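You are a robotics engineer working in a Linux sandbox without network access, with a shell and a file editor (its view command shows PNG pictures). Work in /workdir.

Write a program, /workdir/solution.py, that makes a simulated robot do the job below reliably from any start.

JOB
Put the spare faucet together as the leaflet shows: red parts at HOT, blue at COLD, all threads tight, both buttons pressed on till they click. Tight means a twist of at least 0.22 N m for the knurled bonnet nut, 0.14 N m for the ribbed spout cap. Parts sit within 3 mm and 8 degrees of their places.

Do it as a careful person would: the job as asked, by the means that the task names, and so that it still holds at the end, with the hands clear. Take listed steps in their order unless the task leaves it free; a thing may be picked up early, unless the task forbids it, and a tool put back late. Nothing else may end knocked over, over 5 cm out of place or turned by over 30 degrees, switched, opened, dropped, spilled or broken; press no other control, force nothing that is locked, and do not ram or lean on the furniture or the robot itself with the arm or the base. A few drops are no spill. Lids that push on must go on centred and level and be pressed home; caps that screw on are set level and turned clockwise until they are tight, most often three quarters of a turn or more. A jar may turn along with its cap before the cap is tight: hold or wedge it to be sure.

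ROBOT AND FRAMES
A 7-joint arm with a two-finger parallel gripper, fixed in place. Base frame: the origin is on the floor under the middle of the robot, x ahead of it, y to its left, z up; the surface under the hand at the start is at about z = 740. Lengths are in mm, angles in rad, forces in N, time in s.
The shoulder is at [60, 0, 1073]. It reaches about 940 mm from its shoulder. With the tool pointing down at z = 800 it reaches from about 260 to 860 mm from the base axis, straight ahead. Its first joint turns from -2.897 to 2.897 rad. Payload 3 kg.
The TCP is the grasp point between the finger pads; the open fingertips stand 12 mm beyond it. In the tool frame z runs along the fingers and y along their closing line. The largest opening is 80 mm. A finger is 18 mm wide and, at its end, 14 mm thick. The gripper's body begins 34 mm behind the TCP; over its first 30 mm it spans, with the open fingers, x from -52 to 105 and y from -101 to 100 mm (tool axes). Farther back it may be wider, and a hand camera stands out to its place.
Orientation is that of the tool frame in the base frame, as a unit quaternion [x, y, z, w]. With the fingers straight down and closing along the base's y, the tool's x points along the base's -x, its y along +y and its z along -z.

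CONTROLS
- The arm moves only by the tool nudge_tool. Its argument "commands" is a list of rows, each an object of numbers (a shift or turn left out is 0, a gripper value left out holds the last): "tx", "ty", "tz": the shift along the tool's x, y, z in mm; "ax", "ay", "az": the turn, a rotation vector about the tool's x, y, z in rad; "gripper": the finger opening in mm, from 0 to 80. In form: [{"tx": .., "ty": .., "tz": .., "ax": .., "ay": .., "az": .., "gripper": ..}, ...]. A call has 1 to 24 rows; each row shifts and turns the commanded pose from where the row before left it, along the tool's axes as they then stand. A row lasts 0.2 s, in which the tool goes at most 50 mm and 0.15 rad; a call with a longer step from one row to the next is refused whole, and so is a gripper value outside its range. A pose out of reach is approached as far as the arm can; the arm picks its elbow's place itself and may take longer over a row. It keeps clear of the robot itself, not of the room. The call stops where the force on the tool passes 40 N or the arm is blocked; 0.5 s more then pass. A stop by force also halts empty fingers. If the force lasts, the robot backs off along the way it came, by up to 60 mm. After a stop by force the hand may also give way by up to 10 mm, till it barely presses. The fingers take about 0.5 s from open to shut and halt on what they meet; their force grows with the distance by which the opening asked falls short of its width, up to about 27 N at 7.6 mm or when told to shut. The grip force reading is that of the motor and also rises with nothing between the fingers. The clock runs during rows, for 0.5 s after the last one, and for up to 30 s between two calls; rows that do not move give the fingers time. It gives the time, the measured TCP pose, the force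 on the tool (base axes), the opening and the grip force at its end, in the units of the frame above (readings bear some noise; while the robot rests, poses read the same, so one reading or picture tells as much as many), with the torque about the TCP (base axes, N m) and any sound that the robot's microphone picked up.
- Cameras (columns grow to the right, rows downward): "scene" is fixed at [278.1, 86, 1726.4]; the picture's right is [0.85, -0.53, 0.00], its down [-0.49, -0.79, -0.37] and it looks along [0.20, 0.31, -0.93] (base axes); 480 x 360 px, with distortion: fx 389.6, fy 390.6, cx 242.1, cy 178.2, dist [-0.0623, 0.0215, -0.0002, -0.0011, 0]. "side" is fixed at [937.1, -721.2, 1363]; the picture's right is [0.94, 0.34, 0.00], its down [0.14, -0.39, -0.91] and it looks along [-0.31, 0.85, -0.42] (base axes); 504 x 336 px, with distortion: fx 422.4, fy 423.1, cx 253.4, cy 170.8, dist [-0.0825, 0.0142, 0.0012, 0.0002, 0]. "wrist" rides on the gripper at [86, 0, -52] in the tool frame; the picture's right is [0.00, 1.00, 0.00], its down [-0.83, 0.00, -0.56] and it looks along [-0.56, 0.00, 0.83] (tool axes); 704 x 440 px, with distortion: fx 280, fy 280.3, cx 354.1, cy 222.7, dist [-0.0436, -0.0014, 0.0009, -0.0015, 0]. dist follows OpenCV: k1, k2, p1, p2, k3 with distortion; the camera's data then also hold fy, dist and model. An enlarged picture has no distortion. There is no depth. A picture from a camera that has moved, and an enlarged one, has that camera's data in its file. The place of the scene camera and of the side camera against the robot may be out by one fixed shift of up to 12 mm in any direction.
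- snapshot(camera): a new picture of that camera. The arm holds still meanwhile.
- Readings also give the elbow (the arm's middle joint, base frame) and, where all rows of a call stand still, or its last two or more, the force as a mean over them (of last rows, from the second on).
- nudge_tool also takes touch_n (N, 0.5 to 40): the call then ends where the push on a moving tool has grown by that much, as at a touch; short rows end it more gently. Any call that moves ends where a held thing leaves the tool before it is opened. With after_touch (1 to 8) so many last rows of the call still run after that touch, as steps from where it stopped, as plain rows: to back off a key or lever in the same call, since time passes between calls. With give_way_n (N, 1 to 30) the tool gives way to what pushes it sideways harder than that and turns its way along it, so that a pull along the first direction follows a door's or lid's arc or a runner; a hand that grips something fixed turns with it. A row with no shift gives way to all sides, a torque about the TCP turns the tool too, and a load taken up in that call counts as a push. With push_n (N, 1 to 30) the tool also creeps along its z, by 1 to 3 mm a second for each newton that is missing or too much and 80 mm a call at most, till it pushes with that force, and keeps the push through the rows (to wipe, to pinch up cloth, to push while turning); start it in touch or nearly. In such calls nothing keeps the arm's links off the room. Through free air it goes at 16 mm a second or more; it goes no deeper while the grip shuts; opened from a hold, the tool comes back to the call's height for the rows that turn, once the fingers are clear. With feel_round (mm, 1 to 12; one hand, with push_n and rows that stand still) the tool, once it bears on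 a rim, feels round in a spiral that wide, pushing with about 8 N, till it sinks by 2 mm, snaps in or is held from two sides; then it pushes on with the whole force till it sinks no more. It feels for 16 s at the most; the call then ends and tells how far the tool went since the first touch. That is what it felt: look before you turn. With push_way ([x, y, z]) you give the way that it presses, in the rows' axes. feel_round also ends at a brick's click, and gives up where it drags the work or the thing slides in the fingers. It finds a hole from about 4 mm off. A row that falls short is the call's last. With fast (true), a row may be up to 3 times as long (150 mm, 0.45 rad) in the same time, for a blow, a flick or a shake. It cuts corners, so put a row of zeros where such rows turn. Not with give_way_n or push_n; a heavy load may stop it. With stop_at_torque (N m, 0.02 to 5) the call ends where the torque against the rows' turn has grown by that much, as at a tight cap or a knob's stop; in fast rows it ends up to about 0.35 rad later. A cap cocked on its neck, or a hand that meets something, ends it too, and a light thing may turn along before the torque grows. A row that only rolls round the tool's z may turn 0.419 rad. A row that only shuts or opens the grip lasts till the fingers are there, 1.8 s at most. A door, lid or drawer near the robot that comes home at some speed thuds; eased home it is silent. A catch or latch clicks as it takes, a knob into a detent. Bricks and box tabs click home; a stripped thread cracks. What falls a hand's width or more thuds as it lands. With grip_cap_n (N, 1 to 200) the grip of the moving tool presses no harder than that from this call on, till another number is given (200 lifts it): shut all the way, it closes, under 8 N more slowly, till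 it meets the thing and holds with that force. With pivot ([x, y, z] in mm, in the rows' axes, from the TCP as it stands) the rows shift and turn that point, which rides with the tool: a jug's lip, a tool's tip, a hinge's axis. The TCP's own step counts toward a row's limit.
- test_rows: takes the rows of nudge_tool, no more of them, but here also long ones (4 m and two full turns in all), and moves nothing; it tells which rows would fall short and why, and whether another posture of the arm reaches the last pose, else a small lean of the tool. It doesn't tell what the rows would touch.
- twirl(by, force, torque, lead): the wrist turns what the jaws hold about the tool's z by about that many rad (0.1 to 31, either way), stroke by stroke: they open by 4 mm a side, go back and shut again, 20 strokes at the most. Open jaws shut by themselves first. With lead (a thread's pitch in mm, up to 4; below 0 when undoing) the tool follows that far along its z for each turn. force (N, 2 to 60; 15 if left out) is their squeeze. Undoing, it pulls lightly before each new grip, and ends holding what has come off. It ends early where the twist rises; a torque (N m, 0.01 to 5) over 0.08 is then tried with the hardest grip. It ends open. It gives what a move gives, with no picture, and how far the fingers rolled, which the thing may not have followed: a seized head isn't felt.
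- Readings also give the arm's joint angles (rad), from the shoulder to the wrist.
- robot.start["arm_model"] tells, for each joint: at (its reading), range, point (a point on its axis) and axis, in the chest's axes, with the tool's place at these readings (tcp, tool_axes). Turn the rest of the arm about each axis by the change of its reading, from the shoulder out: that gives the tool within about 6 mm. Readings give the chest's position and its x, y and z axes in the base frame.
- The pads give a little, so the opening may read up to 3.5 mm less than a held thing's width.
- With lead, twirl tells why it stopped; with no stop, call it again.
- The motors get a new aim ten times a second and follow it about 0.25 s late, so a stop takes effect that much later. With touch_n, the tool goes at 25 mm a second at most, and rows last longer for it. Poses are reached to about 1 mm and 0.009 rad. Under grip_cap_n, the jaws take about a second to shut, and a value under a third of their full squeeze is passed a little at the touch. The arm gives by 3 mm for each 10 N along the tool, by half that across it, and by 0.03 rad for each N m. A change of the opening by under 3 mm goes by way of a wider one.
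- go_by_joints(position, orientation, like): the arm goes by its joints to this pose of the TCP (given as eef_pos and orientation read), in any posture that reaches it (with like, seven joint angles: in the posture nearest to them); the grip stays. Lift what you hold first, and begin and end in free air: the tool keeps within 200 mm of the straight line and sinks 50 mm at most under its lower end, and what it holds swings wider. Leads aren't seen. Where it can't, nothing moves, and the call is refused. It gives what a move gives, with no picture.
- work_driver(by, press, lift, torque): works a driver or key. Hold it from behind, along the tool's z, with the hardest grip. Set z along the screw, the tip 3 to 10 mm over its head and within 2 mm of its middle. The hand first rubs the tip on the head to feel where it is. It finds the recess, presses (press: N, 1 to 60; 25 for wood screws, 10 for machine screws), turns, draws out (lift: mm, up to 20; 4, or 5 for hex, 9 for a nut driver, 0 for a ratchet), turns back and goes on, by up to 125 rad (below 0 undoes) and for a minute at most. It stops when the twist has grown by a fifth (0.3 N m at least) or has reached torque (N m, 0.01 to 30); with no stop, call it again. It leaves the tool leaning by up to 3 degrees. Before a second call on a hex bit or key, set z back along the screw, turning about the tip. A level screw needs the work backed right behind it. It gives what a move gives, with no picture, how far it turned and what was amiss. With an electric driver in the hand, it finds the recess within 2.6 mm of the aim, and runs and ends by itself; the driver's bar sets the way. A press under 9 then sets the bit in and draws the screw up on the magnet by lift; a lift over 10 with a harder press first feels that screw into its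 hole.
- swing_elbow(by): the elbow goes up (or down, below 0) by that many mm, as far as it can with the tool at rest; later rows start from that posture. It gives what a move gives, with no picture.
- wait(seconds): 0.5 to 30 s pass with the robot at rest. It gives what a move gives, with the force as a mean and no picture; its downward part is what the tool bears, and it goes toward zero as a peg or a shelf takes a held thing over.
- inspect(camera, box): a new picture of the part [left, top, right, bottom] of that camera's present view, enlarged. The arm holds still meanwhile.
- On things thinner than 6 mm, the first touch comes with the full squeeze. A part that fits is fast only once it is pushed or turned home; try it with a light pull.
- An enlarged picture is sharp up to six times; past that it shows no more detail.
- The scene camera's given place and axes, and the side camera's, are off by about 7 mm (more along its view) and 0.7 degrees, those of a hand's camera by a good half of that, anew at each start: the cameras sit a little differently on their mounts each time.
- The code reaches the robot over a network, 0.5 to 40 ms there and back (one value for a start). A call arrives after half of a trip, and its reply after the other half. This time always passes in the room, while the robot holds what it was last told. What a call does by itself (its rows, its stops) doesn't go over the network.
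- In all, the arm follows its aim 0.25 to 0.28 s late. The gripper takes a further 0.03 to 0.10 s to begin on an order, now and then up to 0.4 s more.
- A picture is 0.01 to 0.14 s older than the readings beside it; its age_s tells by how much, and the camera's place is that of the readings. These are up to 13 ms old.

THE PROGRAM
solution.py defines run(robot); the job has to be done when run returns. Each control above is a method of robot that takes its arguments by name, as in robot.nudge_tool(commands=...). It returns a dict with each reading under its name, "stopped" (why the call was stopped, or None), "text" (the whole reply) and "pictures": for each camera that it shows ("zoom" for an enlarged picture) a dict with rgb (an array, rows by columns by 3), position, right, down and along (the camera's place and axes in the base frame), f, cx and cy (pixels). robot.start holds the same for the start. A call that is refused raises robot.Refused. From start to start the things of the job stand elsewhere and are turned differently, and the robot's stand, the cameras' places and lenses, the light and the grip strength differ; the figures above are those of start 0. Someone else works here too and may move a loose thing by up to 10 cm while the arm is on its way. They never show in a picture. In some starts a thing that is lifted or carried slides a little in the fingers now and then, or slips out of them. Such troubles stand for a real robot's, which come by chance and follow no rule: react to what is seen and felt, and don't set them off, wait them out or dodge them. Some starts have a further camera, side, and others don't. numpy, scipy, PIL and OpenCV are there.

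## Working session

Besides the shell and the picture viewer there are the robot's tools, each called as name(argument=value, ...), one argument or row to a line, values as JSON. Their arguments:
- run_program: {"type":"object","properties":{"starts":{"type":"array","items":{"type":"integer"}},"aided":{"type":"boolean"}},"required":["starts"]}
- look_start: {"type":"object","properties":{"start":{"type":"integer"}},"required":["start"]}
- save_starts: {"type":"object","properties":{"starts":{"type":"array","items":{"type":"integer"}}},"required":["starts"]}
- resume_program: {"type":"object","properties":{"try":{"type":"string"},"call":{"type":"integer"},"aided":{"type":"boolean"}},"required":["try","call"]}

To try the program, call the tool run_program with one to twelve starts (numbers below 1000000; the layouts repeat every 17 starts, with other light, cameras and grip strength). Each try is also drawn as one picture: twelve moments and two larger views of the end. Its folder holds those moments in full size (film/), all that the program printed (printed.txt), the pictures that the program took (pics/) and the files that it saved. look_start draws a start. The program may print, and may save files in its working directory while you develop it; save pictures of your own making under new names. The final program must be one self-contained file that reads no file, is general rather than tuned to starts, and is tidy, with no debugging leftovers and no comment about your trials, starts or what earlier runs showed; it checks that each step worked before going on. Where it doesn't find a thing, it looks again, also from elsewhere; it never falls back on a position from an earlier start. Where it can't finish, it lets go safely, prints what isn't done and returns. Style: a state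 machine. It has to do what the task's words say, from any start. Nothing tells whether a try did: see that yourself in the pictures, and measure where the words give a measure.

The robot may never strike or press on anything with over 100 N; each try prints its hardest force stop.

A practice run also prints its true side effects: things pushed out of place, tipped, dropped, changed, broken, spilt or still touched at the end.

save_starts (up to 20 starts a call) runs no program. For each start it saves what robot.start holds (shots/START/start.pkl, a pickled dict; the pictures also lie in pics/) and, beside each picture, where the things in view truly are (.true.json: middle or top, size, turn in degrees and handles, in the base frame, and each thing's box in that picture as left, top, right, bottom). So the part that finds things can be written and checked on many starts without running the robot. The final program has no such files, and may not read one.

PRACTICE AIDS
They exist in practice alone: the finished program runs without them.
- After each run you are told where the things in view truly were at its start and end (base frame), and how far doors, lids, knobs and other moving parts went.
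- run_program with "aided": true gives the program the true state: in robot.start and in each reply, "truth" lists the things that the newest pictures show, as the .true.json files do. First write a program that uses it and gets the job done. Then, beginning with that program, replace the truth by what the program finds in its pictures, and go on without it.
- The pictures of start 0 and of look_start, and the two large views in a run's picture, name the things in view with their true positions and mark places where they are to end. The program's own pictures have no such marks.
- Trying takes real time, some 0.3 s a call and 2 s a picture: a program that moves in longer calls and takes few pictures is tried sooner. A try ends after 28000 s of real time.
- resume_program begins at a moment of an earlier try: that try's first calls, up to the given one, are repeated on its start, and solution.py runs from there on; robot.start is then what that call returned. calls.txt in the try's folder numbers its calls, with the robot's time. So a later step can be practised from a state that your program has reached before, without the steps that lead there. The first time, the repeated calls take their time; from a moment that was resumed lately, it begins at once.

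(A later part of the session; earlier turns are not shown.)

```bash
cd /workdir; cat src/30_view.py src/40_arm.py
```

```text
# ------------------------------------------------------------------ pictures

TABLE_GREEN, TABLE_YELLOW = 0.115, 0.02


def remap(image, pixels, how=cv2.INTER_LINEAR, outside=0):
    pixels = np.asarray(pixels, np.float32)
    grid = pixels.reshape(-1, pixels.shape[-2], 2)
    if not grid.size:
        return np.zeros(pixels.shape[:-1] + image.shape[2:], image.dtype)
    out = cv2.remap(image, grid, None, how, borderValue=outside)
    return out.reshape(pixels.shape[:-1] + image.shape[2:])


def hues(rgb):
    """Greenness, yellowness and brightness of each pixel; shade hardly changes the first two."""
    smooth = cv2.GaussianBlur(rgb.astype(np.float32), (0, 0), 0.9)
    red, green, blue = np.log(smooth + 4).transpose(2, 0, 1)
    return green - (red + blue) / 2, red - blue, smooth.max(2)


class Camera:
    """What is known of a camera beyond its own data: its mounting error and its colour cast."""

    def __init__(self):
        self.error = pose()
        self.cast = np.array([0.01, 0.05])

    def balance(self, rgb):
        green, yellow, bright = hues(rgb)
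        table = (green > 0.08) & (abs(yellow) < 0.35) & (bright > 50)
        if table.mean() > 0.05:
            self.cast = np.array([np.median(green[table]) - TABLE_GREEN,
                                  np.median(yellow[table]) - TABLE_YELLOW])


class View:
    """One picture, free of distortion, with its camera; screens are things known to block it."""

    def __init__(self, picture, camera):
        self.camera, self.tool, self.screens = camera, None, []
        self.rgb, self.focal = picture["rgb"], picture["f"]
        self.centre = np.array([picture["cx"], picture["cy"]])
        if np.any(picture.get("dist", 0)):
            ideal = np.array([[self.focal, 0, self.centre[0]], [0, self.focal, self.centre[1]], [0, 0, 1]])
            real = ideal.copy()
            real[1, 1] = picture["fy"]
            self.rgb = cv2.undistort(self.rgb, real, np.array(picture["dist"], float), None, ideal)
        axes = np.array([picture["right"], picture["down"], picture["along"]]).T
        self.told = pose(picture["position"], Rotation.from_matrix(axes).as_matrix())
        self.extent = np.array(self.rgb.shape[1::-1])
        self.ridge_maps = {}

    @property
    def frame(self):
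        return self.told @ self.camera.error

    @property
    def eye(self):
        return self.frame[:3, 3]

    def project(self, points):
        local = carry(inverse(self.frame), points)
        return self.centre + self.focal * local[..., :2] / np.maximum(local[..., 2:], 1e-3)

    def rays(self, pixels):
        flat = (np.asarray(pixels, float) - self.centre) / self.focal
        return unit(np.concatenate([flat, np.ones_like(flat[..., :1])], -1) @ self.frame[:3, :3].T)

    def on_level(self, pixels, z):
        rays = self.rays(pixels)
        return self.eye + rays * (z - self.eye[2]) / np.minimum(rays[..., 2:], -1e-3)

    def scale(self, point):
        """Pixels per mm at this point."""
        return self.focal / max(carry(inverse(self.frame), point)[2], 1.0)

    def shows(self, pixels, border=2.0):
        return np.all((pixels >= border) & (pixels <= self.extent - 1 - border), axis=-1)

    @cached_property
    def lab(self):
        return cv2.GaussianBlur(cv2.cvtColor(self.rgb.astype(np.float32) / 255, cv2.COLOR_RGB2Lab), (0, 0), 0.7)

    @cached_property
    def tints(self):
        green, yellow, bright = hues(self.rgb)
        green, yellow = green - self.camera.cast[0], yellow - self.camera.cast[1]
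        redder = yellow / 2 - green
        tints = np.full(green.shape, OTHER, np.uint8)
        grey = (abs(yellow) < 0.3) & (green > -0.08)
        table = grey & (green > 0.058 + 0.3 * np.maximum(yellow - 0.1, 0))
        usual = np.median(bright[table]) if table.mean() > 0.05 else 140.0
        tints[grey & (bright > 0.45 * usual)] = WHITE
        tints[table] = GREEN
        tints[(yellow > 0.4) & (redder > 0.08) & (redder < 0.55)] = WOOD
        tints[(yellow > 0.75) & (redder < 0.55) & (green > 0.14 + 0.06 * yellow)] = BRASS
        tints[(bright < (0.56 - 2 * np.clip(green, 0, 0.17)) * usual) & (abs(yellow) < 0.4)] = BLACK
        tints[(redder > 0.55) & (green < -0.22) & (yellow > 0.45)] = RED
        tints[(yellow < -0.5) & (redder < -0.12)] = BLUE
        for shape, frame in self.screens:
            tints[self.cover(shape, frame, 3)] = UNSEEN
        return tints

    def cover(self, shape, frame, margin):
        """The pixels that a shape covers, and those within margin (mm) of them."""
        mask = np.zeros(self.rgb.shape[:2], np.uint8)
        stroke = int(np.clip(2 * margin * self.scale(carry(frame, shape.middle)), 1, 40))
        for hull in shape.hulls:
            pixels = self.project(carry(frame, hull))
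            pixels = pixels[self.shows(pixels, -5000)]
            if len(pixels):
                corners = cv2.convexHull(pixels.astype(np.int32))
                cv2.fillConvexPoly(mask, corners, 1)
                cv2.polylines(mask, [corners], True, 1, stroke)
        return mask > 0

    def tints_at(self, points):
        return remap(self.tints, self.project(points), cv2.INTER_NEAREST, UNSEEN)

    def in_sight(self, points, things):
        """Which points are in the picture and behind none of the (shape, pose) pairs."""
        seen = self.shows(self.project(points))
        for shape, frame in [*things, *self.screens]:
            back = inverse(frame)
            seen[seen] = ~shape.hides(carry(back, points[seen]), carry(back, self.eye))
        return seen

    def outline(self, shape, frame, others=(), gap=1.5):
        """The visible edge points of a shape, their pixels and the normals in the picture."""
        points, tangents = shape.edges(carry(inverse(frame), self.eye), gap)
        points, tangents = carry(frame, points), tangents @ frame[:3, :3].T
        seen = self.in_sight(points, [(shape, frame), *others])
        points, tangents = points[seen], tangents[seen]
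        pixels = self.project(points)
        normals = unit(self.project(points + 0.1 * tangents) - pixels)[:, ::-1] * [1, -1]
        return points, pixels, normals

    def nearest_edges(self, pixels, normals, reach):
        """For each pixel the offset along its normal to a sharp edge, and how clear that is (0 to 1)."""
        steps = np.arange(-np.ceil(reach) - 4, np.ceil(reach) + 4.1, 0.5)
        lines = pixels[:, None] + steps[:, None] * normals[:, None]
        along = normals[:, None, ::-1] * [1, -1]
        profile = sum(remap(self.lab, np.clip(lines + k * along, 0, self.extent - 1)) for k in (-1.5, 0, 1.5)) / 3
        slope = np.linalg.norm(profile[:, 2:] - profile[:, :-2], axis=2)
        here, before, after = slope[:, 6:-6], slope[:, 5:-7], slope[:, 7:-5]
        rise = np.maximum(here - np.minimum(slope[:, :-12], slope[:, 12:]) - 0.3, 0)
        clear = rise / (rise + 0.7) * (here >= before) * (here > after)
        steps = steps[7:-7]
        best = np.arange(len(pixels)), (clear * np.exp(-(steps / reach) ** 2)).argmax(1)
        bend = np.minimum(before[best] - 2 * here[best] + after[best], -1e-6)
        return steps[best[1]] + np.clip(0.25 * (before[best] - after[best]) / bend, -0.5, 0.5), clear[best]

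    def ridges(self, shrink):
        """Edge maps for eight directions, of the picture made smaller by a whole factor."""
        if shrink not in self.ridge_maps:
            lab = cv2.blur(self.lab, (2 * (shrink // 2) + 1,) * 2)[::shrink, ::shrink]
            down, across = np.gradient(lab, axis=(0, 1))
            xx, xy, yy = ((a * b).sum(2) for a, b in ((across, across), (across, down), (down, down)))
            slopes = [np.sqrt(np.maximum(c * c * xx + 2 * c * s * xy + s * s * yy, 0))
                      for c, s, _ in (level(k * np.pi / 8).tolist() for k in range(8))]
            maps = []
            for k in range(8):
                excess = np.maximum(slopes[k] - 1.5 * slopes[k - 4] - 0.3, 0)
                edge = excess / (excess + 1.5)
                maps.append(cv2.GaussianBlur(edge, (0, 0), 0.6) - 0.6 * cv2.GaussianBlur(edge, (0, 0), 2.5))
            self.ridge_maps[shrink] = np.array(maps)
        return self.ridge_maps[shrink]


# ------------------------------------------------------------------- fitting

ON_TABLE = (5, 5, 0, 0, 0, 0)
LYING = (5, 5, 0.3, 0.01, 0.01, 0.3)
ANYHOW = (5, 5, 5, 0.2, 0.2, 0.2)
JUST_TAKEN = (0.15, 0.3, 0.1, 0.003, 0.006, 0.01)
SLID = (0.3, 0.1, 1.0, 0.003, 0.05, 0.01)
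SURE = 0.42


def matches(view, shape, frame, reach, others=()):
    """Edge points of a shape, the way that each should move, how far (mm), and how sure that is."""
    points, pixels, normals = view.outline(shape, frame, others)
    scale = view.scale(carry(frame, shape.middle))
    if not len(points):
        return points, points, np.zeros(0), np.zeros(0)
    reach = max(reach * scale, 1.3)
    offsets, clear = view.nearest_edges(pixels, normals, reach)
    rates = np.stack([((view.project(points + 0.1 * axis) - pixels) * normals).sum(1) / 0.1
                      for axis in np.eye(3)], 1)
    sure = clear / (1 + (2 * offsets / reach) ** 2) ** 2
    return points, unit(rates), offsets / np.linalg.norm(rates, axis=1), sure


def fit(views, shape, frame, slack, reach=2.0, others=(), axes=None, prior=None):
    """Moves a shape onto its edges. slack: how far it may shift along and turn about the
    axes of the pose axes (by default the world's, at its middle) from the pose prior."""
    prior = frame if prior is None else prior
    axes = pose(carry(prior, shape.middle)) if axes is None else axes
    slack, back = np.asarray(slack, float), inverse(axes)
    first = back @ frame @ inverse(prior) @ axes
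    change = np.r_[first[:3, 3], turn_of(first)] * (slack > 0)
    for shrink in (1, 0.8, 0.6, 0.45, 0.3, 0.2, 0):
        frame = axes @ pose(change[:3], change[3:]) @ back @ prior
        normal, pull = np.eye(6), -change / np.maximum(slack, 1e-9)
        for view in views:
            points, ways, misses, sure = matches(view, shape, frame, max(reach * shrink, 0.5), others)
            points, ways = carry(back, points) - change[:3], ways @ axes[:3, :3]
            rates = np.hstack([ways, np.cross(points, ways)]) * slack
            error = 0.2 + 0.5 / view.scale(carry(frame, shape.middle))
            normal += rates.T @ (rates * sure[:, None]) / error ** 2
            pull += rates.T @ (misses * sure) / error ** 2
        change = change + slack * np.linalg.solve(normal, pull)
    return axes @ pose(change[:3], change[3:]) @ back @ prior


def edge_share(view, shape, frame, others=()):
    """The share of a shape's edges that the picture bears out; None if it hardly shows them."""
    points, pixels, normals = view.outline(shape, frame, others)
    if len(points) < 15:
        return None
    allowed = 0.6 + 0.3 * view.scale(carry(frame, shape.middle))
    offsets, clear = view.nearest_edges(pixels, normals, 1.3 * allowed)
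    return float(np.mean(np.minimum(1.3 * clear, 1) / (1 + (offsets / allowed) ** 4)))


def tint_share(view, shape, frame, others=()):
    """The share of a shape's upper side that has the right tint. (Upright chrome mirrors the table.)"""
    points, normals, tints = shape.spots
    wanted = (normals @ frame[2, :3] > np.where(tints == WHITE, 0.8, 0.5)) & (tints != OTHER)
    points, tints = carry(frame, points[wanted]), tints[wanted]
    seen = view.in_sight(points, [(shape, frame), *others])
    return float(np.mean(view.tints_at(points[seen]) == tints[seen])) if seen.sum() > 4 else 0.0


def likeness(views, shape, frame, others=()):
    """How well the pictures bear out a shape at this pose, from 0 to 1."""
    edges = [share for view in views for share in [edge_share(view, shape, frame, others)] if share is not None]
    if not edges:
        return 0.0
    return float(np.mean(edges) * min(1.0, 0.15 + max(tint_share(view, shape, frame, others) for view in views)))


def sweep(view, shape, frame, shifts, others=()):
    """A quick edge score of the shape for each of many small shifts."""
    middle = carry(frame, shape.middle)
    shrink = max(1, round(view.scale(middle) / 1.5))
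    points, pixels, normals = view.outline(shape, frame, others, gap=max(2.0, shape.size / 25))
    if len(pixels) < 10:
        return np.zeros(len(shifts))
    maps = view.ridges(shrink)
    kinds = np.round(np.arctan2(normals[:, 1], normals[:, 0]) * 8 / np.pi).astype(int) % 8
    moved = view.project(points + shifts[:, None])
    cells = np.round(np.clip(moved / shrink, 0, np.array(maps.shape[:0:-1]) - 1)).astype(int)
    return (maps[kinds, cells[..., 1], cells[..., 0]] * view.shows(moved)).mean(1)


def patch(radius, gap=1.0, ways=((1, 0, 0), (0, 1, 0))):
    """Shifts that fill a disc spanned by two directions."""
    steps = spaced(-radius, radius, gap)
    flat = np.stack(np.meshgrid(steps, steps), -1).reshape(-1, 2)
    return flat[np.linalg.norm(flat, axis=1) <= radius + 0.01] @ np.asarray(ways, float)


# ------------------------------------------------------------------- the arm

SHOULDER = np.array([60.0, 0.0, 1073.0])
FINGERS_DOWN = pose(turn=(0, np.pi, 0))
CAMERA_TILT = 0.597
CAMERA_MOUNT = pose((86.3, 0, -51.5), (0, -CAMERA_TILT, 0)) @ spin(np.pi / 2)
TWIST_RANGE = (-1.85, 3.4)
STRETCH_RANGE = (243.0, 714.0)
PAD_MIDDLE, FINGERTIP = 3.2, 11.7


def tool_pose(at, yaw, pitch=0.0):
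    """Fingers down, with the camera looking toward yaw; pitch leans the fingertips that way."""
    return pose(at) @ spin(yaw) @ pose(turn=(0, -pitch, 0)) @ FINGERS_DOWN


def bearing(point):
    return heading(np.asarray(point) - SHOULDER)


def attitude(tool):
    """A tool pose's lean (a rotation vector) and its yaw, unwound as the wrist would have it."""
    lean = swing(-UP, tool[:3, 2])
    yaw = heading(-(lean[:3, :3].T @ tool[:3, 0]))
    middle = bearing(tool[:3, 3]) + np.mean(TWIST_RANGE)
    return turn_of(lean), middle + wrap(yaw - middle)


def twist_of(tool):
    return attitude(tool)[1] - bearing(tool[:3, 3])


def glide(start, goal, step, turn):
    """Poses from start (left out) to goal, at most step mm and turn rad apart."""
    (lean0, yaw0), (lean1, yaw1) = attitude(start), attitude(goal)
    shift = goal[:3, 3] - start[:3, 3]
    count = max(np.linalg.norm(shift) / step, 1.1 * np.hypot(np.linalg.norm(lean1 - lean0), yaw1 - yaw0) / turn, 1)
    return [pose(start[:3, 3] + k * shift, lean0 + k * (lean1 - lean0))
            @ spin(yaw0 + k * (yaw1 - yaw0)) @ FINGERS_DOWN
            for k in np.linspace(0, 1, int(np.ceil(count)) + 1)[1:]]


def wrist_of(tool):
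    """Roughly the frame of the wrist's hinge: x away from the shoulder, y along the hinge."""
    up = -tool[:3, 2]
    top = tool[:3, 3] + 207 * up
    hinge = unit(np.cross(up, top - SHOULDER))
    out = np.cross(hinge, up)
    return pose(top - 88 * out, np.array([out, hinge, up]).T)


def in_reach(tool, slack=0):
    """Whether the arm can take a pose; slack (1 or -1) widens or narrows the limits a little."""
    stretch = np.linalg.norm(wrist_of(tool)[:3, 3] - SHOULDER)
    return (STRETCH_RANGE[0] - 8 * slack < stretch < STRETCH_RANGE[1] + min(4 * slack, 15 * slack)
            and TWIST_RANGE[0] - 0.15 * slack < twist_of(tool) < TWIST_RANGE[1] + 0.15 * slack)


def vantage(target, distance, yaw, slant, dip=-0.15):
    """The tool pose from which the camera sees a target at this slant from the vertical."""
    tool = tool_pose((0, 0, 0), yaw, slant - dip - CAMERA_TILT)
    eye = target + distance * (np.cos(slant) * UP - np.sin(slant) * level(yaw))
    return pose(eye - carry(tool, CAMERA_MOUNT[:3, 3])) @ tool


def backed(tool, distance):
    return tool @ pose((0, 0, -distance))


@lru_cache(maxsize=None)
def finger_shapes(gap):
    inner = gap / 2
    return [Shape(Block((-8.8, 8.8), (side * inner, side * (inner + 13.5)), (-5.8, 7.5)),
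                  Block((-5.0, 5.0), (side * inner, side * (inner + 13.5)), (7.5, FINGERTIP)),
                  Block((-9.5, 9.5), (side * (inner + 9), side * (inner + 20)), (-15, -5.8)),
                  Block((-10.5, 10.5), (side * (inner + 14), side * (inner + 26)), (-37, -15)))
            for side in (-1, 1)]


@lru_cache(maxsize=None)
def hand_points():
    """Points on the hand without its fingers: palm, the box behind it, camera and wrist."""
    pieces = [(Block((-21, 21), (-101, 101), (-62, -35.5)), 8),
              (Block((-30, 30), (-104, 102), (-110, -62)), 20),
              (Block((-52, -28), (-17, 17), (-88, -39)), 9),
              (Block((-14, 14), (-14, 14), (-25, 4), frame=CAMERA_MOUNT), 8),
              (pipe((90, 0, -65), (30, 0, -95), 8, OTHER), 12),
              (Block((-39, 39), (-90, 95), (-160, -110)), 30),
              (Drum(52, -300, -160), 25)]
    return np.concatenate([carry(piece.frame, piece.skin(gap)[0]) for piece, gap in pieces])


FOREARM_POINTS = carry(swing(UP, (0, 1, 0)), Drum(52, -80, 128).skin(30)[0])


class Arm:
    """The robot's controls in terms of poses, and its hand camera."""

    def __init__(self, robot):
        self.robot, self.reply = robot, robot.start
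        self.camera, self.lens = Camera(), robot.start["pictures"]["wrist"]
        self.aim = self.tool
        self.sounds = []

    @property
    def tool(self):
        return pose(self.reply["eef_pos"], Rotation.from_quat(self.reply["orientation"]).as_matrix())

    @property
    def gap(self):
        return self.reply["finger_gap"]

    def call(self, control, **arguments):
        """Runs a control that gives readings; returns why it was stopped, if it was."""
        self.reply = getattr(self.robot, control)(**arguments)
        if self.reply.get("heard"):
            self.sounds.append(str(self.reply["heard"]))
        return self.reply["stopped"]

    def nudge(self, rows, **options):
        """Runs any number of rows, and keeps track of the commanded pose."""
        for first in range(0, len(rows), 24):
            batch = rows[first:first + 24]
            stopped = self.call("nudge_tool", commands=batch, **options)
            for row in batch:
                self.aim = self.aim @ pose([row.get(k, 0) for k in ("tx", "ty", "tz")],
                                           [row.get(k, 0) for k in ("ax", "ay", "az")])
            if stopped or "push_n" in options:
                self.aim = self.tool
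            if stopped:
                return stopped
        return None

    def rows_to(self, goals, step, turn):
        rows, last = [], self.aim
        for goal in goals:
            for frame in glide(last, goal, step, turn):
                change = inverse(last) @ frame
                values = [*change[:3, 3], *turn_of(change)]
                rows.append(dict(zip(("tx", "ty", "tz", "ax", "ay", "az"), map(float, values))))
                last = frame
        return rows

    def reaches(self, *goals):
        return "fall short" not in self.robot.test_rows(commands=self.rows_to(goals, 1000.0, 0.9)[:24])["text"]

    def move(self, *goals, step=45.0, gap=None, settle=0, **options):
        """Goes straight from goal to goal; returns why the move was stopped, if it was."""
        rows = self.rows_to(goals, step, 0.14)
        if gap is not None:
            rows[0]["gripper"] = float(min(gap, 80))
        return self.nudge(rows + [{}] * settle, **options)

    def trim(self, goal, within=0.45, tries=4, **options):
        """Corrects the last of a move by the readings; returns why it was stopped, if it was."""
        for _ in range(tries):
            miss = inverse(self.tool) @ goal
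            if np.linalg.norm(miss[:3, 3] * [1, 1, 0.5]) < within and np.linalg.norm(turn_of(miss)) < 0.012:
                break
            drift = inverse(self.aim) @ self.tool
            share = 1.0 if np.linalg.norm(drift[:3, 3]) > 1.5 else 0.7
            self.aim = self.aim @ pose(share * drift[:3, 3], 0.7 * turn_of(drift))
            stopped = self.move(goal, step=5.0, **options)
            if stopped:
                return stopped
        return None

    def grip(self, gap):
        return self.nudge([{"gripper": float(min(gap, 80))}])

    def view_of(self, picture):
        """The picture's axes are read more finely than the tool's, the tool's place more truly."""
        view = View(picture, self.camera)
        tool = pose(self.tool[:3, 3], (view.told @ inverse(CAMERA_MOUNT))[:3, :3])
        view.tool, view.told = tool, tool @ CAMERA_MOUNT
        view.screens = [(finger, tool) for finger in finger_shapes(round(self.gap))]
        return view

    def snapshot(self):
        return self.view_of(self.robot.snapshot(camera="wrist")["pictures"]["wrist"])

    def look(self, point, radius):
        """An enlarged picture of what lies within radius of a point."""
        local = carry(inverse(self.tool @ CAMERA_MOUNT @ self.camera.error), point)
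        extent = np.array(self.lens["rgb"].shape[1::-1])
        flat = local[:2] / max(local[2], 20.0)
        spot = (self.lens["f"] * flat * (1 + self.lens["dist"][0] * min(flat @ flat, 2.0))
                + [self.lens["cx"], self.lens["cy"]])
        half = self.lens["f"] * radius * np.sqrt(1 + flat[1] ** 2) / max(local[2], 20.0)
        half = np.clip(half / extent[1], 1 / 11, 1 / 2) * extent
        spot = np.clip(spot, half, extent - half)
        box = [int(round(v)) for v in (*(spot - half), *(spot + half))]
        return self.view_of(self.robot.inspect(camera="wrist", box=box)["pictures"]["zoom"])
```

```bash
cd /workdir; cat src/50_room.py src/60_find.py
```

```text
# ------------------------------------------------------------------ the room

TABLE = 740.0
FAR = 2000.0
WALL_GAP = 12.0
LEAFLET_SLOPE, LEAFLET_LENGTH = 0.98, 330.0
AMPLE = 10.0


def opened(mask, size):
    return cv2.morphologyEx(mask.astype(np.uint8), cv2.MORPH_OPEN, np.ones((size, size), np.uint8)) > 0


def blobs_of(mask, least=1):
    """The (row, column) lists of a mask's connected parts, the largest first."""
    _, labels, stats, _ = cv2.connectedComponentsWithStats(mask.astype(np.uint8))
    order = 1 + np.argsort(-stats[1:, cv2.CC_STAT_AREA])
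    return [np.argwhere(labels == k) for k in order if stats[k, cv2.CC_STAT_AREA] >= least]


class Chart:
    """A plan of the table round the faucet, as some pictures show it."""

    CELL, HALF = 3.0, 280

    def __init__(self, body, views):
        self.body, self.views = body, views
        steps = self.CELL * np.arange(-self.HALF, self.HALF + 1)
        self.grid = carry(body, lattice(steps, steps, [0])[:, :, 0])
        tints = np.array([view.tints_at(self.grid) for view in views])
        self.bare = np.any([opened(layer, 2) for layer in tints == GREEN], axis=0)
        self.pale = (tints == WHITE).any(0) & ~self.bare
        top = self.place(blobs_of(opened(self.bare, 5))[0])
        self.low, self.high = top.min(0), top.max(0)

    def place(self, cells):
        return (np.asarray(cells, float) - self.HALF) * self.CELL

    def walls(self):
        """All beyond the table counts as wall, except on the robot's side."""
        span = (-FAR, FAR)
        return [(Shape(Block(xs, ys, span)), self.body)
                for xs, ys in (((self.high[0] + WALL_GAP, FAR), span),
                               (span, (self.high[1] + WALL_GAP, FAR)),
                               (span, (-FAR, self.low[1] - WALL_GAP)))]

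    def leaflets(self):
        """Standing leaflets, known by a long straight foot with table before it and paper behind."""
        feet = []
        for angle in np.radians(np.arange(-35, 35.1, 1.0)):
            turn = cv2.getRotationMatrix2D((self.HALF, self.HALF), -np.degrees(angle), 1)
            bare, pale = (cv2.warpAffine(layer.astype(np.float32), turn, layer.shape)
                          for layer in (self.bare, self.pale))
            sheet = np.roll(cv2.blur(pale, (15, 21)), -11, 0) > 0.6
            length = (np.roll(bare, 1, 0) * np.roll(pale, -1, 0) * sheet).sum(1) * self.CELL
            for row in np.flatnonzero(length > 130):
                paper = cv2.blur(pale[row + 1:row + 4].mean(0, keepdims=True), (5, 1)) > 0.4
                run = blobs_of(paper)[0][:, 1]
                feet.append((length[row], angle, self.place(row), self.place([run.min(), run.max()])))
        found = []
        for _, angle, ahead, ends in sorted(feet, key=lambda foot: -foot[0]):
            foot = self.body @ spin(angle) @ pose((ahead, 0, 0))
            middle = carry(foot, (0, ends.mean(), 0))
            if ends[1] - ends[0] > 170 and distance_to(found, middle[None]) > 40:
                slope = pose(turn=(0, -LEAFLET_SLOPE, 0))
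                sheet = Block((0, LEAFLET_LENGTH), ends, (-6, 0), frame=slope)
                prop = Block((LEAFLET_LENGTH - 6, LEAFLET_LENGTH), ends, (-300, 0), frame=slope)
                found.append((Shape(sheet, prop), foot))
        return found

    def clutter(self, known):
        """Boxes round whatever covers the table and is none of the known things."""
        strange = np.zeros_like(self.bare)
        for view in self.views:
            odd = view.tints != UNSEEN
            for shape, frame in known:
                odd &= ~view.cover(shape, frame, 4)
            strange |= remap(odd.astype(np.uint8), view.project(self.grid), cv2.INTER_NEAREST) > 0
        cells = self.place(np.indices(strange.shape).transpose(1, 2, 0))
        strange &= ~self.bare & np.all((cells > self.low + 10) & (cells < self.high - 10), axis=2)
        boxes = []
        for blob in blobs_of(opened(strange, 3)):
            middle, sides, angle = cv2.minAreaRect(self.place(blob).astype(np.float32))
            if max(sides) < 300:
                xs, ys = ((-side / 2 - 2, side / 2 + 2) for side in sides)
                box = Shape(Block(xs, ys, (0, np.clip(1.2 * min(sides), 35, 75))))
                boxes.append((box, self.body @ pose((*middle, 0)) @ spin(np.radians(angle))))
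        return boxes


def distance_to(things, points, limit=50.0):
    """The least distance, up to a limit, from the points to any of the (shape, pose) pairs."""
    for shape, frame in things:
        near = points[np.linalg.norm(points - carry(frame, shape.middle), axis=1) < shape.size + limit]
        if len(near):
            limit = min(limit, shape.distance(carry(inverse(frame), near)).min())
    return limit


def best_of(options, *clearances):
    """Of (cost, choice) pairs, the choice whose least clearance less its cost is best; None if none is clear."""
    best, top = None, -np.inf
    for cost, choice in sorted(options, key=lambda option: option[0]):
        spare = AMPLE
        for clearance in clearances:
            if spare > max(top + cost, 0):
                spare = min(spare, clearance(choice))
        if spare > max(top + cost, 0):
            best, top = choice, spare - cost
    return best


class Room:
    """What the arm has to keep clear of, as lists of (shape, pose) pairs."""

    def __init__(self):
        self.furniture, self.clutter = [], []

    def clearance(self, tools, gap, things, load=NO_POINTS):
        """The room to spare round the hand, and round a load (points in its frame), at these poses."""
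        if not all(map(in_reach, tools)):
            return -np.inf
        fingers = np.concatenate([load, *(finger.skin for finger in finger_shapes(round(gap)))])
        spare = AMPLE
        for tool in tools:
            tips, hand = carry(tool, fingers), carry(tool, hand_points())
            if tips[len(load):, 2].min() < TABLE + 1 or hand[:, 2].min() < TABLE + 3:
                return -np.inf
            arm = np.concatenate([tips, hand, carry(wrist_of(tool), FOREARM_POINTS)])
            hand = hand[hand[:, 2] < TABLE + 150]
            spare = min(spare, distance_to(self.furniture, arm) / 2 - 3,
                        distance_to(things, tips, 12) - 1, distance_to(things, hand, 14) - 3,
                        max(distance_to(self.clutter, np.concatenate([tips, hand]), AMPLE), 0.1))
            if spare <= 0:
                break
        return spare


# ------------------------------------------------------------ finding things

def spot_body(view):
    """The likeliest pose of the faucet in a wide picture: a pale deck on wood on the table; and a score."""
    steps = np.arange(-900, 901, 5.0)
    grid = lattice(steps, steps, [TABLE + 38])[:, :, 0]
    tints = view.tints_at(grid)
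    layers = [np.isin(tints, kinds).astype(np.float32) for kinds in ((WHITE, BRASS), (WOOD, BRASS), (GREEN,))]
    near = lattice(*[np.arange(-180, 181, 5.0)] * 2, [0])[:, :, 0]
    best, top = None, 0.0
    for yaw in np.arange(0, np.pi, np.pi / 48):
        across, along, _ = abs(carry(spin(-yaw), near)).transpose(2, 0, 1)
        out = np.maximum(across - 42, along - 135)
        zones = (across < 22) & (along < 120), (out < 0) & (across > 27), (out > 12) & (out < 28)
        score = np.prod([cv2.filter2D(layer, -1, zone / zone.sum(), borderType=cv2.BORDER_CONSTANT)
                         for layer, zone in zip(layers, zones)], axis=0)
        if score.max() > top:
            at = grid.reshape(-1, 3)[score.argmax()] - 38 * UP
            best, top = pose(at) @ spin(bearing(at) + wrap(yaw - bearing(at), np.pi)), float(score.max())
    return best, top


def dots_in(view, tint):
    """The places of round spots of this tint that are as large as the HOT and COLD dots."""
    places = []
    for blob in blobs_of(opened(view.tints == tint, 2), 20):
        points = view.on_level(blob[:, ::-1], TABLE + DOT_HEIGHT)
        spread = 2 * np.sqrt(abs(np.linalg.eigvalsh(np.cov(points[:, :2].T))))
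        if 4.0 < spread[0] and spread[1] < 8.5:
            places.append(points.mean(0))
    return places


def body_by_dots(view, rough):
    """The faucet's pose from its two dots, and the side (1 or -1 along its y) that is HOT."""
    best, least = (None, 0), 70.0
    for red in dots_in(view, RED):
        for blue in dots_in(view, BLUE):
            hot = 1 if (red - blue) @ rough[:3, 1] > 0 else -1
            body = (pose((red + blue) / 2) @ spin(heading(hot * (red - blue)) - np.pi / 2)
                    @ pose((DOT_AHEAD, 0, -DOT_HEIGHT)))
            miss = (0.5 * np.linalg.norm(body[:3, 3] - rough[:3, 3]) + 60 * (1 - tint_share(view, BODY, body))
                    + 3 * abs(np.linalg.norm(red - blue) - 2 * VALVE_SPAN))
            if miss < least:
                best, least = (body, hot), miss
    return best


def calibrate(views, body, hot):
    """Sets the hand camera's mounting error from close pictures of the faucet; returns the faucet's pose."""
    camera = views[0].camera
    slack = np.array([4, 4, 4, 0.01, 0.01, 0.01, 20, 20, 0.7, 0.05])

    def apply(x):
        x = x * slack
        camera.error = pose(x[:3], x[3:6])
        return pose((*(body[:2, 3] + x[6:8]), TABLE + x[8]), body[:3, :3]) @ spin(x[9])

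    def misses(x, marks, error):
        frame = apply(x)
        return np.concatenate([x, *(((view.project(carry(frame, points)) - pixels) * ways).sum(1) / error
                                    for view, points, pixels, ways in marks)])

    x, marks = np.zeros(10), []
    for view in views:
        for tint, side in ((RED, hot), (BLUE, -hot)):
            dot = np.array([-DOT_AHEAD, side * VALVE_SPAN, DOT_HEIGHT])
            marks += [(view, [dot, dot], view.project(place), np.eye(2) / view.scale(place))
                      for place in dots_in(view, tint) if np.linalg.norm(place - carry(body, dot)) < 25]
    x = least_squares(misses, x, args=(marks, 0.3), loss="soft_l1").x
    for reach in (1.5, 0.8, 0.5):
        frame, marks = apply(x), []
        for view in views:
            points, pixels, normals = view.outline(BODY, frame)
            if len(points):
                scale = view.scale(points.mean(0))
                offsets, clear = view.nearest_edges(pixels, normals, max(reach * scale, 1.3))
                marks.append((view, carry(inverse(frame), points), pixels + offsets[:, None] * normals,
                              normals * clear[:, None] / scale))
        x = least_squares(misses, x, args=(marks, 0.3), loss="cauchy", f_scale=0.6).x
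    return apply(x)


@dataclass(eq=False)
class Part:
    """A part that was seen: where it is, and how well the pictures bore that out."""
    kind: Kind
    frame: np.ndarray
    score: float = 1.0

    @property
    def thing(self):
        return self.kind.shape, self.frame

    @property
    def middle(self):
        return carry(self.frame, self.kind.shape.middle)

    @property
    def tilt(self):
        return angle_between(self.frame[:3, :3] @ self.kind.up, UP)

    def stands(self, floor):
        return self.tilt < 0.05 and abs(self.frame[2, 3] - floor) < 1

    def near(self, other):
        return np.linalg.norm(self.middle - other.middle) < 11

    def gap_to(self, other):
        return distance_to([other.thing], carry(self.frame, self.kind.shape.skin))


def swept(views, kind, frame, shifts, others=()):
    """The part at the one of these shifts where its edges match best."""
    scores = sum(sweep(view, kind.shape, frame, shifts, others) for view in views)
    return Part(kind, pose(shifts[scores.argmax()]) @ frame, scores.max())


def quarter_turn(views, shape, frame, others):
    """A shape with fourfold symmetry, turned about its axis to where its edges match best."""
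    frames = [frame @ spin(angle) for angle in np.radians(np.arange(0, 90, 2.5))]
    frame = max(frames, key=lambda at: sum(edge_share(view, shape, at, others) or 0 for view in views))
    return fit(views, shape, frame, (0.5, 0.5, 0, 0, 0, 0.1), 0.6, others)


def laid(shape, turn, place):
    """The pose of a shape that has this turn and lies on a level with its middle over a place."""
    offset = carry(turn, shape.middle) * [1, 1, 0] + UP * carry(turn, shape.hull)[:, 2].min()
    return pose(place - offset) @ turn


def showing(views, shape, frame, most=3):
    """The views that show a shape best."""
    def merit(view):
        share = view.in_sight(carry(frame, shape.hull[::7]), []).mean()
        return share ** 3 * view.scale(frame[:3, 3]) * unit(view.eye - frame[:3, 3])[2]
    merits = np.array([merit(view) for view in views])
    return [views[k] for k in np.argsort(-merits)[:most] if merits[k] > max(0.3 * merits.max(), 0.2)]


def unexplained(view, tint, known):
    mask = view.tints == tint
    for shape, frame in known:
        mask &= ~view.cover(shape, frame, 0)
    return opened(mask, 2)


def seeds(view, kind, turn, floor, known):
    """Places on the table where a part with this turn would have its own tint, the best first."""
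    middle = view.on_level(view.extent / 2, floor)
    points, normals, tints = kind.shape.spots
    points = points[(normals @ turn[2, :3] > 0.6) & (tints == kind.tint)]
    points = carry(laid(kind.shape, turn, np.zeros(3)), points[::1 + len(points) // 40])
    if not len(points):
        return []
    mask = unexplained(view, kind.tint, known).astype(np.uint8)
    stride = max(1, round(2 * view.scale(middle)))
    near = cv2.dilate(mask[::stride, ::stride], np.ones((int(kind.shape.size) | 1,) * 2, np.uint8))
    places = view.on_level(np.argwhere(near)[:30000, ::-1] * stride, floor + points[:, 2].mean())
    places[:, 2] = floor
    share = remap(mask, view.project(places[:, None] + points), cv2.INTER_NEAREST).mean(1)
    found = []
    while len(found) < 25 and len(share) and share.max() > 0.4:
        found.append(places[share.argmax()])
        share[np.linalg.norm(places - found[-1], axis=1) < 14] = 0
    return found


def find_round(views, kind, floor, known, fallen=False):
    """All that looks like a part of this round kind, standing or else fallen."""
    turns = [spin(yaw) @ pose(turn=(0, tilt, 0)) for tilt in (kind.tilts[1:] if fallen else [0.0])
             for yaw in (np.arange(24) * np.pi / 12 if np.sin(tilt) > 0.1 else [0.0])]
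    shifts, leads = patch(9.0, 0.9), []
    for view in views:
        for turn in turns:
            for place in seeds(view, kind, turn, floor, known):
                leads.append(swept([view], kind, laid(kind.shape, turn, place), shifts, known))
    parts = []
    for lead in apart(leads, 2.0 if fallen else 5.0)[:8]:
        near = showing(views, kind.shape, lead.frame)
        frame = fit(near, kind.shape, lead.frame, LYING if fallen else ON_TABLE, 1.5, known)
        parts.append(Part(kind, frame, likeness(near, kind.shape, frame, known)))
    return parts


def apart(parts, distance):
    """The parts, best first, without those that lie within a distance of a better one."""
    kept = []
    for part in sorted(parts, key=lambda part: -part.score):
        if all(np.linalg.norm(part.middle - other.middle) > distance for other in kept):
            kept.append(part)
    return kept


def streaks(view, floor, known):
    """The two ends (at about the tube's height) of each long, narrow, pale streak in a picture."""
    scale = view.scale(view.on_level(view.extent / 2, floor + 25))
    depth = cv2.distanceTransform(unexplained(view, WHITE, known).astype(np.uint8), cv2.DIST_L2, 5) / scale
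    ridge = (depth > 4) & (depth < 11.5) & (depth > cv2.dilate(depth, np.ones((5, 5), np.uint8)) - 0.9 / scale)
    lines = cv2.HoughLinesP(ridge.astype(np.uint8), 1, np.pi / 360, int(50 * scale), None, 70 * scale, 8 * scale)
    found = []
    for line in () if lines is None else lines:
        start, end = view.on_level(line.reshape(2, 2), floor + 25)
        points = view.on_level(np.argwhere(ridge)[:, ::-1], floor + 25) - (start + end) / 2
        points = points[(np.linalg.norm(np.cross(points, unit(end - start)), axis=1) < 3)
                        & (np.linalg.norm(points, axis=1) < 75)] + (start + end) / 2
        way = np.linalg.svd(points - points.mean(0), full_matrices=False)[2][0]
        if all(np.linalg.norm(points.mean(0) - other) > 25 for other, _ in found):
            found.append((points.mean(0), way))
    return found


def find_spout(views, floor, known):
    """All that looks like the spout, however it lies: its tube is tried along each pale streak."""
    tube = inverse(pose((TUBE_START + TUBE_END) / 2) @ swing((1, 0, 0), TUBE_END - TUBE_START))
    leads = []
    for view in views:
        for middle, way in streaks(view, floor, known)[:3]:
            ray = unit(view.eye - middle)
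            shifts = lattice(np.arange(-24, 25, 1.5), [-1.2, 0, 1.2], np.arange(-12, 33, 6)).reshape(-1, 3)
            shifts = shifts @ np.array([way, unit(np.cross(ray, way)), ray / ray[2]])
            tries = []
            for sign, rise, roll in lattice((-1, 1), (-0.05, 0.12, 0.32), (0, -0.4, 0.4, -1.57, 1.57)).reshape(-1, 3):
                along = unit(sign * way + rise * ray / ray[2])
                frame = (pose(middle) @ spin(heading(along)) @ pose(turn=(0, -np.arcsin(along[2]), 0))
                         @ pose(turn=(roll, 0, 0)) @ tube)
                tries.append(swept([view], SWING_SPOUT, frame, shifts))
            for part in sorted(tries, key=lambda part: -part.score)[:2]:
                frame = fit([view], SPOUT, part.frame, ANYHOW, 3.0, known)
                leads.append((likeness([view], SPOUT, frame, known), view, frame))
    parts = []
    for _, view, frame in sorted(leads, key=lambda lead: -lead[0])[:4]:
        near = showing(views, SPOUT, frame, 4) or [view]
        middle = frame @ inverse(tube)
        way, ray = middle[:3, 0], unit(view.eye - middle[:3, 3])
        across = unit(np.cross(ray, way))
        shifts = lattice(np.arange(-3, 4, 1.5), [-1, 0, 1], np.arange(-21, 22, 1.5)).reshape(-1, 3) @ [way, across, ray]
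        tries = []
        for rise in np.arange(-0.2, 0.21, 0.04):
            tries.append(swept(near, SWING_SPOUT, turned(frame, middle[:3, 3], rise * across), shifts))
        standing = turned(frame, middle[:3, 3], turn_of(swing(frame[:3, :3] @ SWING_SPOUT.up, UP)))
        standing = pose(ray / ray[2] * (floor - carry(standing, SPOUT.hull)[:, 2].min())) @ standing
        for frame in (max(tries, key=lambda part: part.score).frame, fit(near, SPOUT, standing, LYING, 4.0, known)):
            frame = fit(near, SPOUT, fit(near, SPOUT, frame, ANYHOW, 3.0, known), ANYHOW, 1.5, known)
            sunk = floor - carry(frame, SPOUT.hull)[:, 2].min()
            parts.append(Part(SWING_SPOUT, frame, likeness(near, SPOUT, frame, known) - 0.02 * max(sunk - 2, 0)))
    return parts


def find_again(views, part, floor, others, shifted=False):
    """A part as close pictures show it near its last place; shifted: it keeps its turn and height."""
    kind = part.kind
    if not views:
        return Part(kind, part.frame, 0.0)
    frame = swept(views, kind, part.frame, patch(9.0, 0.7), others).frame
    for reach in (2.0, 1.0):
        frame = fit(views, kind.shape, frame, ON_TABLE if shifted or len(views) < 2 else ANYHOW, reach, others)
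    return Part(kind, frame, likeness(views, kind.shape, frame, others))


def find_in_hand(view, kind, frame, others):
    """The pose of a held part that should be at this pose, but may have slid or swung between the pads."""
    pads = backed(view.tool, -PAD_MIDDLE)
    shifts = patch(9.0, 0.7, pads[:3, [0, 2]].T)
    tries = [swept([view], kind, turned(frame, pads[:3, 3], angle * pads[:3, 1]), shifts, others)
             for angle in np.arange(-0.48, 0.5, 0.08)]
    starts = [frame, *(part.frame for part in sorted(tries, key=lambda part: -part.score)[:2])]
    fits = [fit([view], kind.shape, start, SLID, 1.5, others, axes=pads, prior=frame) for start in starts]
    shares = [edge_share(view, kind.shape, at, others) or 0.0 for at in (frame, *fits)]
    shares[0] += 0.1
    if max(shares) < 0.3:
        raise Trouble(f"the {kind.name} cannot be made out between the fingers")
    return (frame, *fits)[np.argmax(shares)]


def find_rest(views, floor, known):
    """The wooden spout rest as a list of one (shape, pose) pair, or of none."""
    found, top = [], 0.3
    for view in views:
        wood = unexplained(view, WOOD, known).astype(np.uint8)
        for blob in blobs_of(cv2.morphologyEx(opened(wood, 4) * wood, cv2.MORPH_CLOSE, np.ones((35, 35))), 1500)[:3]:
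            points = view.on_level(blob[::5, ::-1], floor + 9)
            spread, ways = np.linalg.eigh(np.cov(points[:, :2].T))
            if not (9 ** 2 < spread[0] < 16 ** 2 and 22 ** 2 < spread[1] < 65 ** 2):
                continue
            for yaw in heading(ways[:, 0]) + np.array([0, np.pi]):
                frame = pose(points.mean(0) - 9 * UP) @ spin(yaw)
                shifts = carry(spin(yaw), lattice(np.arange(-5, 6), np.arange(-60, 61), [0]).reshape(-1, 3))
                frame = pose(shifts[sweep(view, SPOUT_REST, frame, shifts).argmax()]) @ frame
                frame = fit([view], SPOUT_REST, frame, (5, 5, 0, 0, 0, 0.1), 4.0)
                score = likeness(showing(views, SPOUT_REST, frame), SPOUT_REST, frame)
                if score > top:
                    found, top = [(SPOUT_REST, frame)], score
    return found
```

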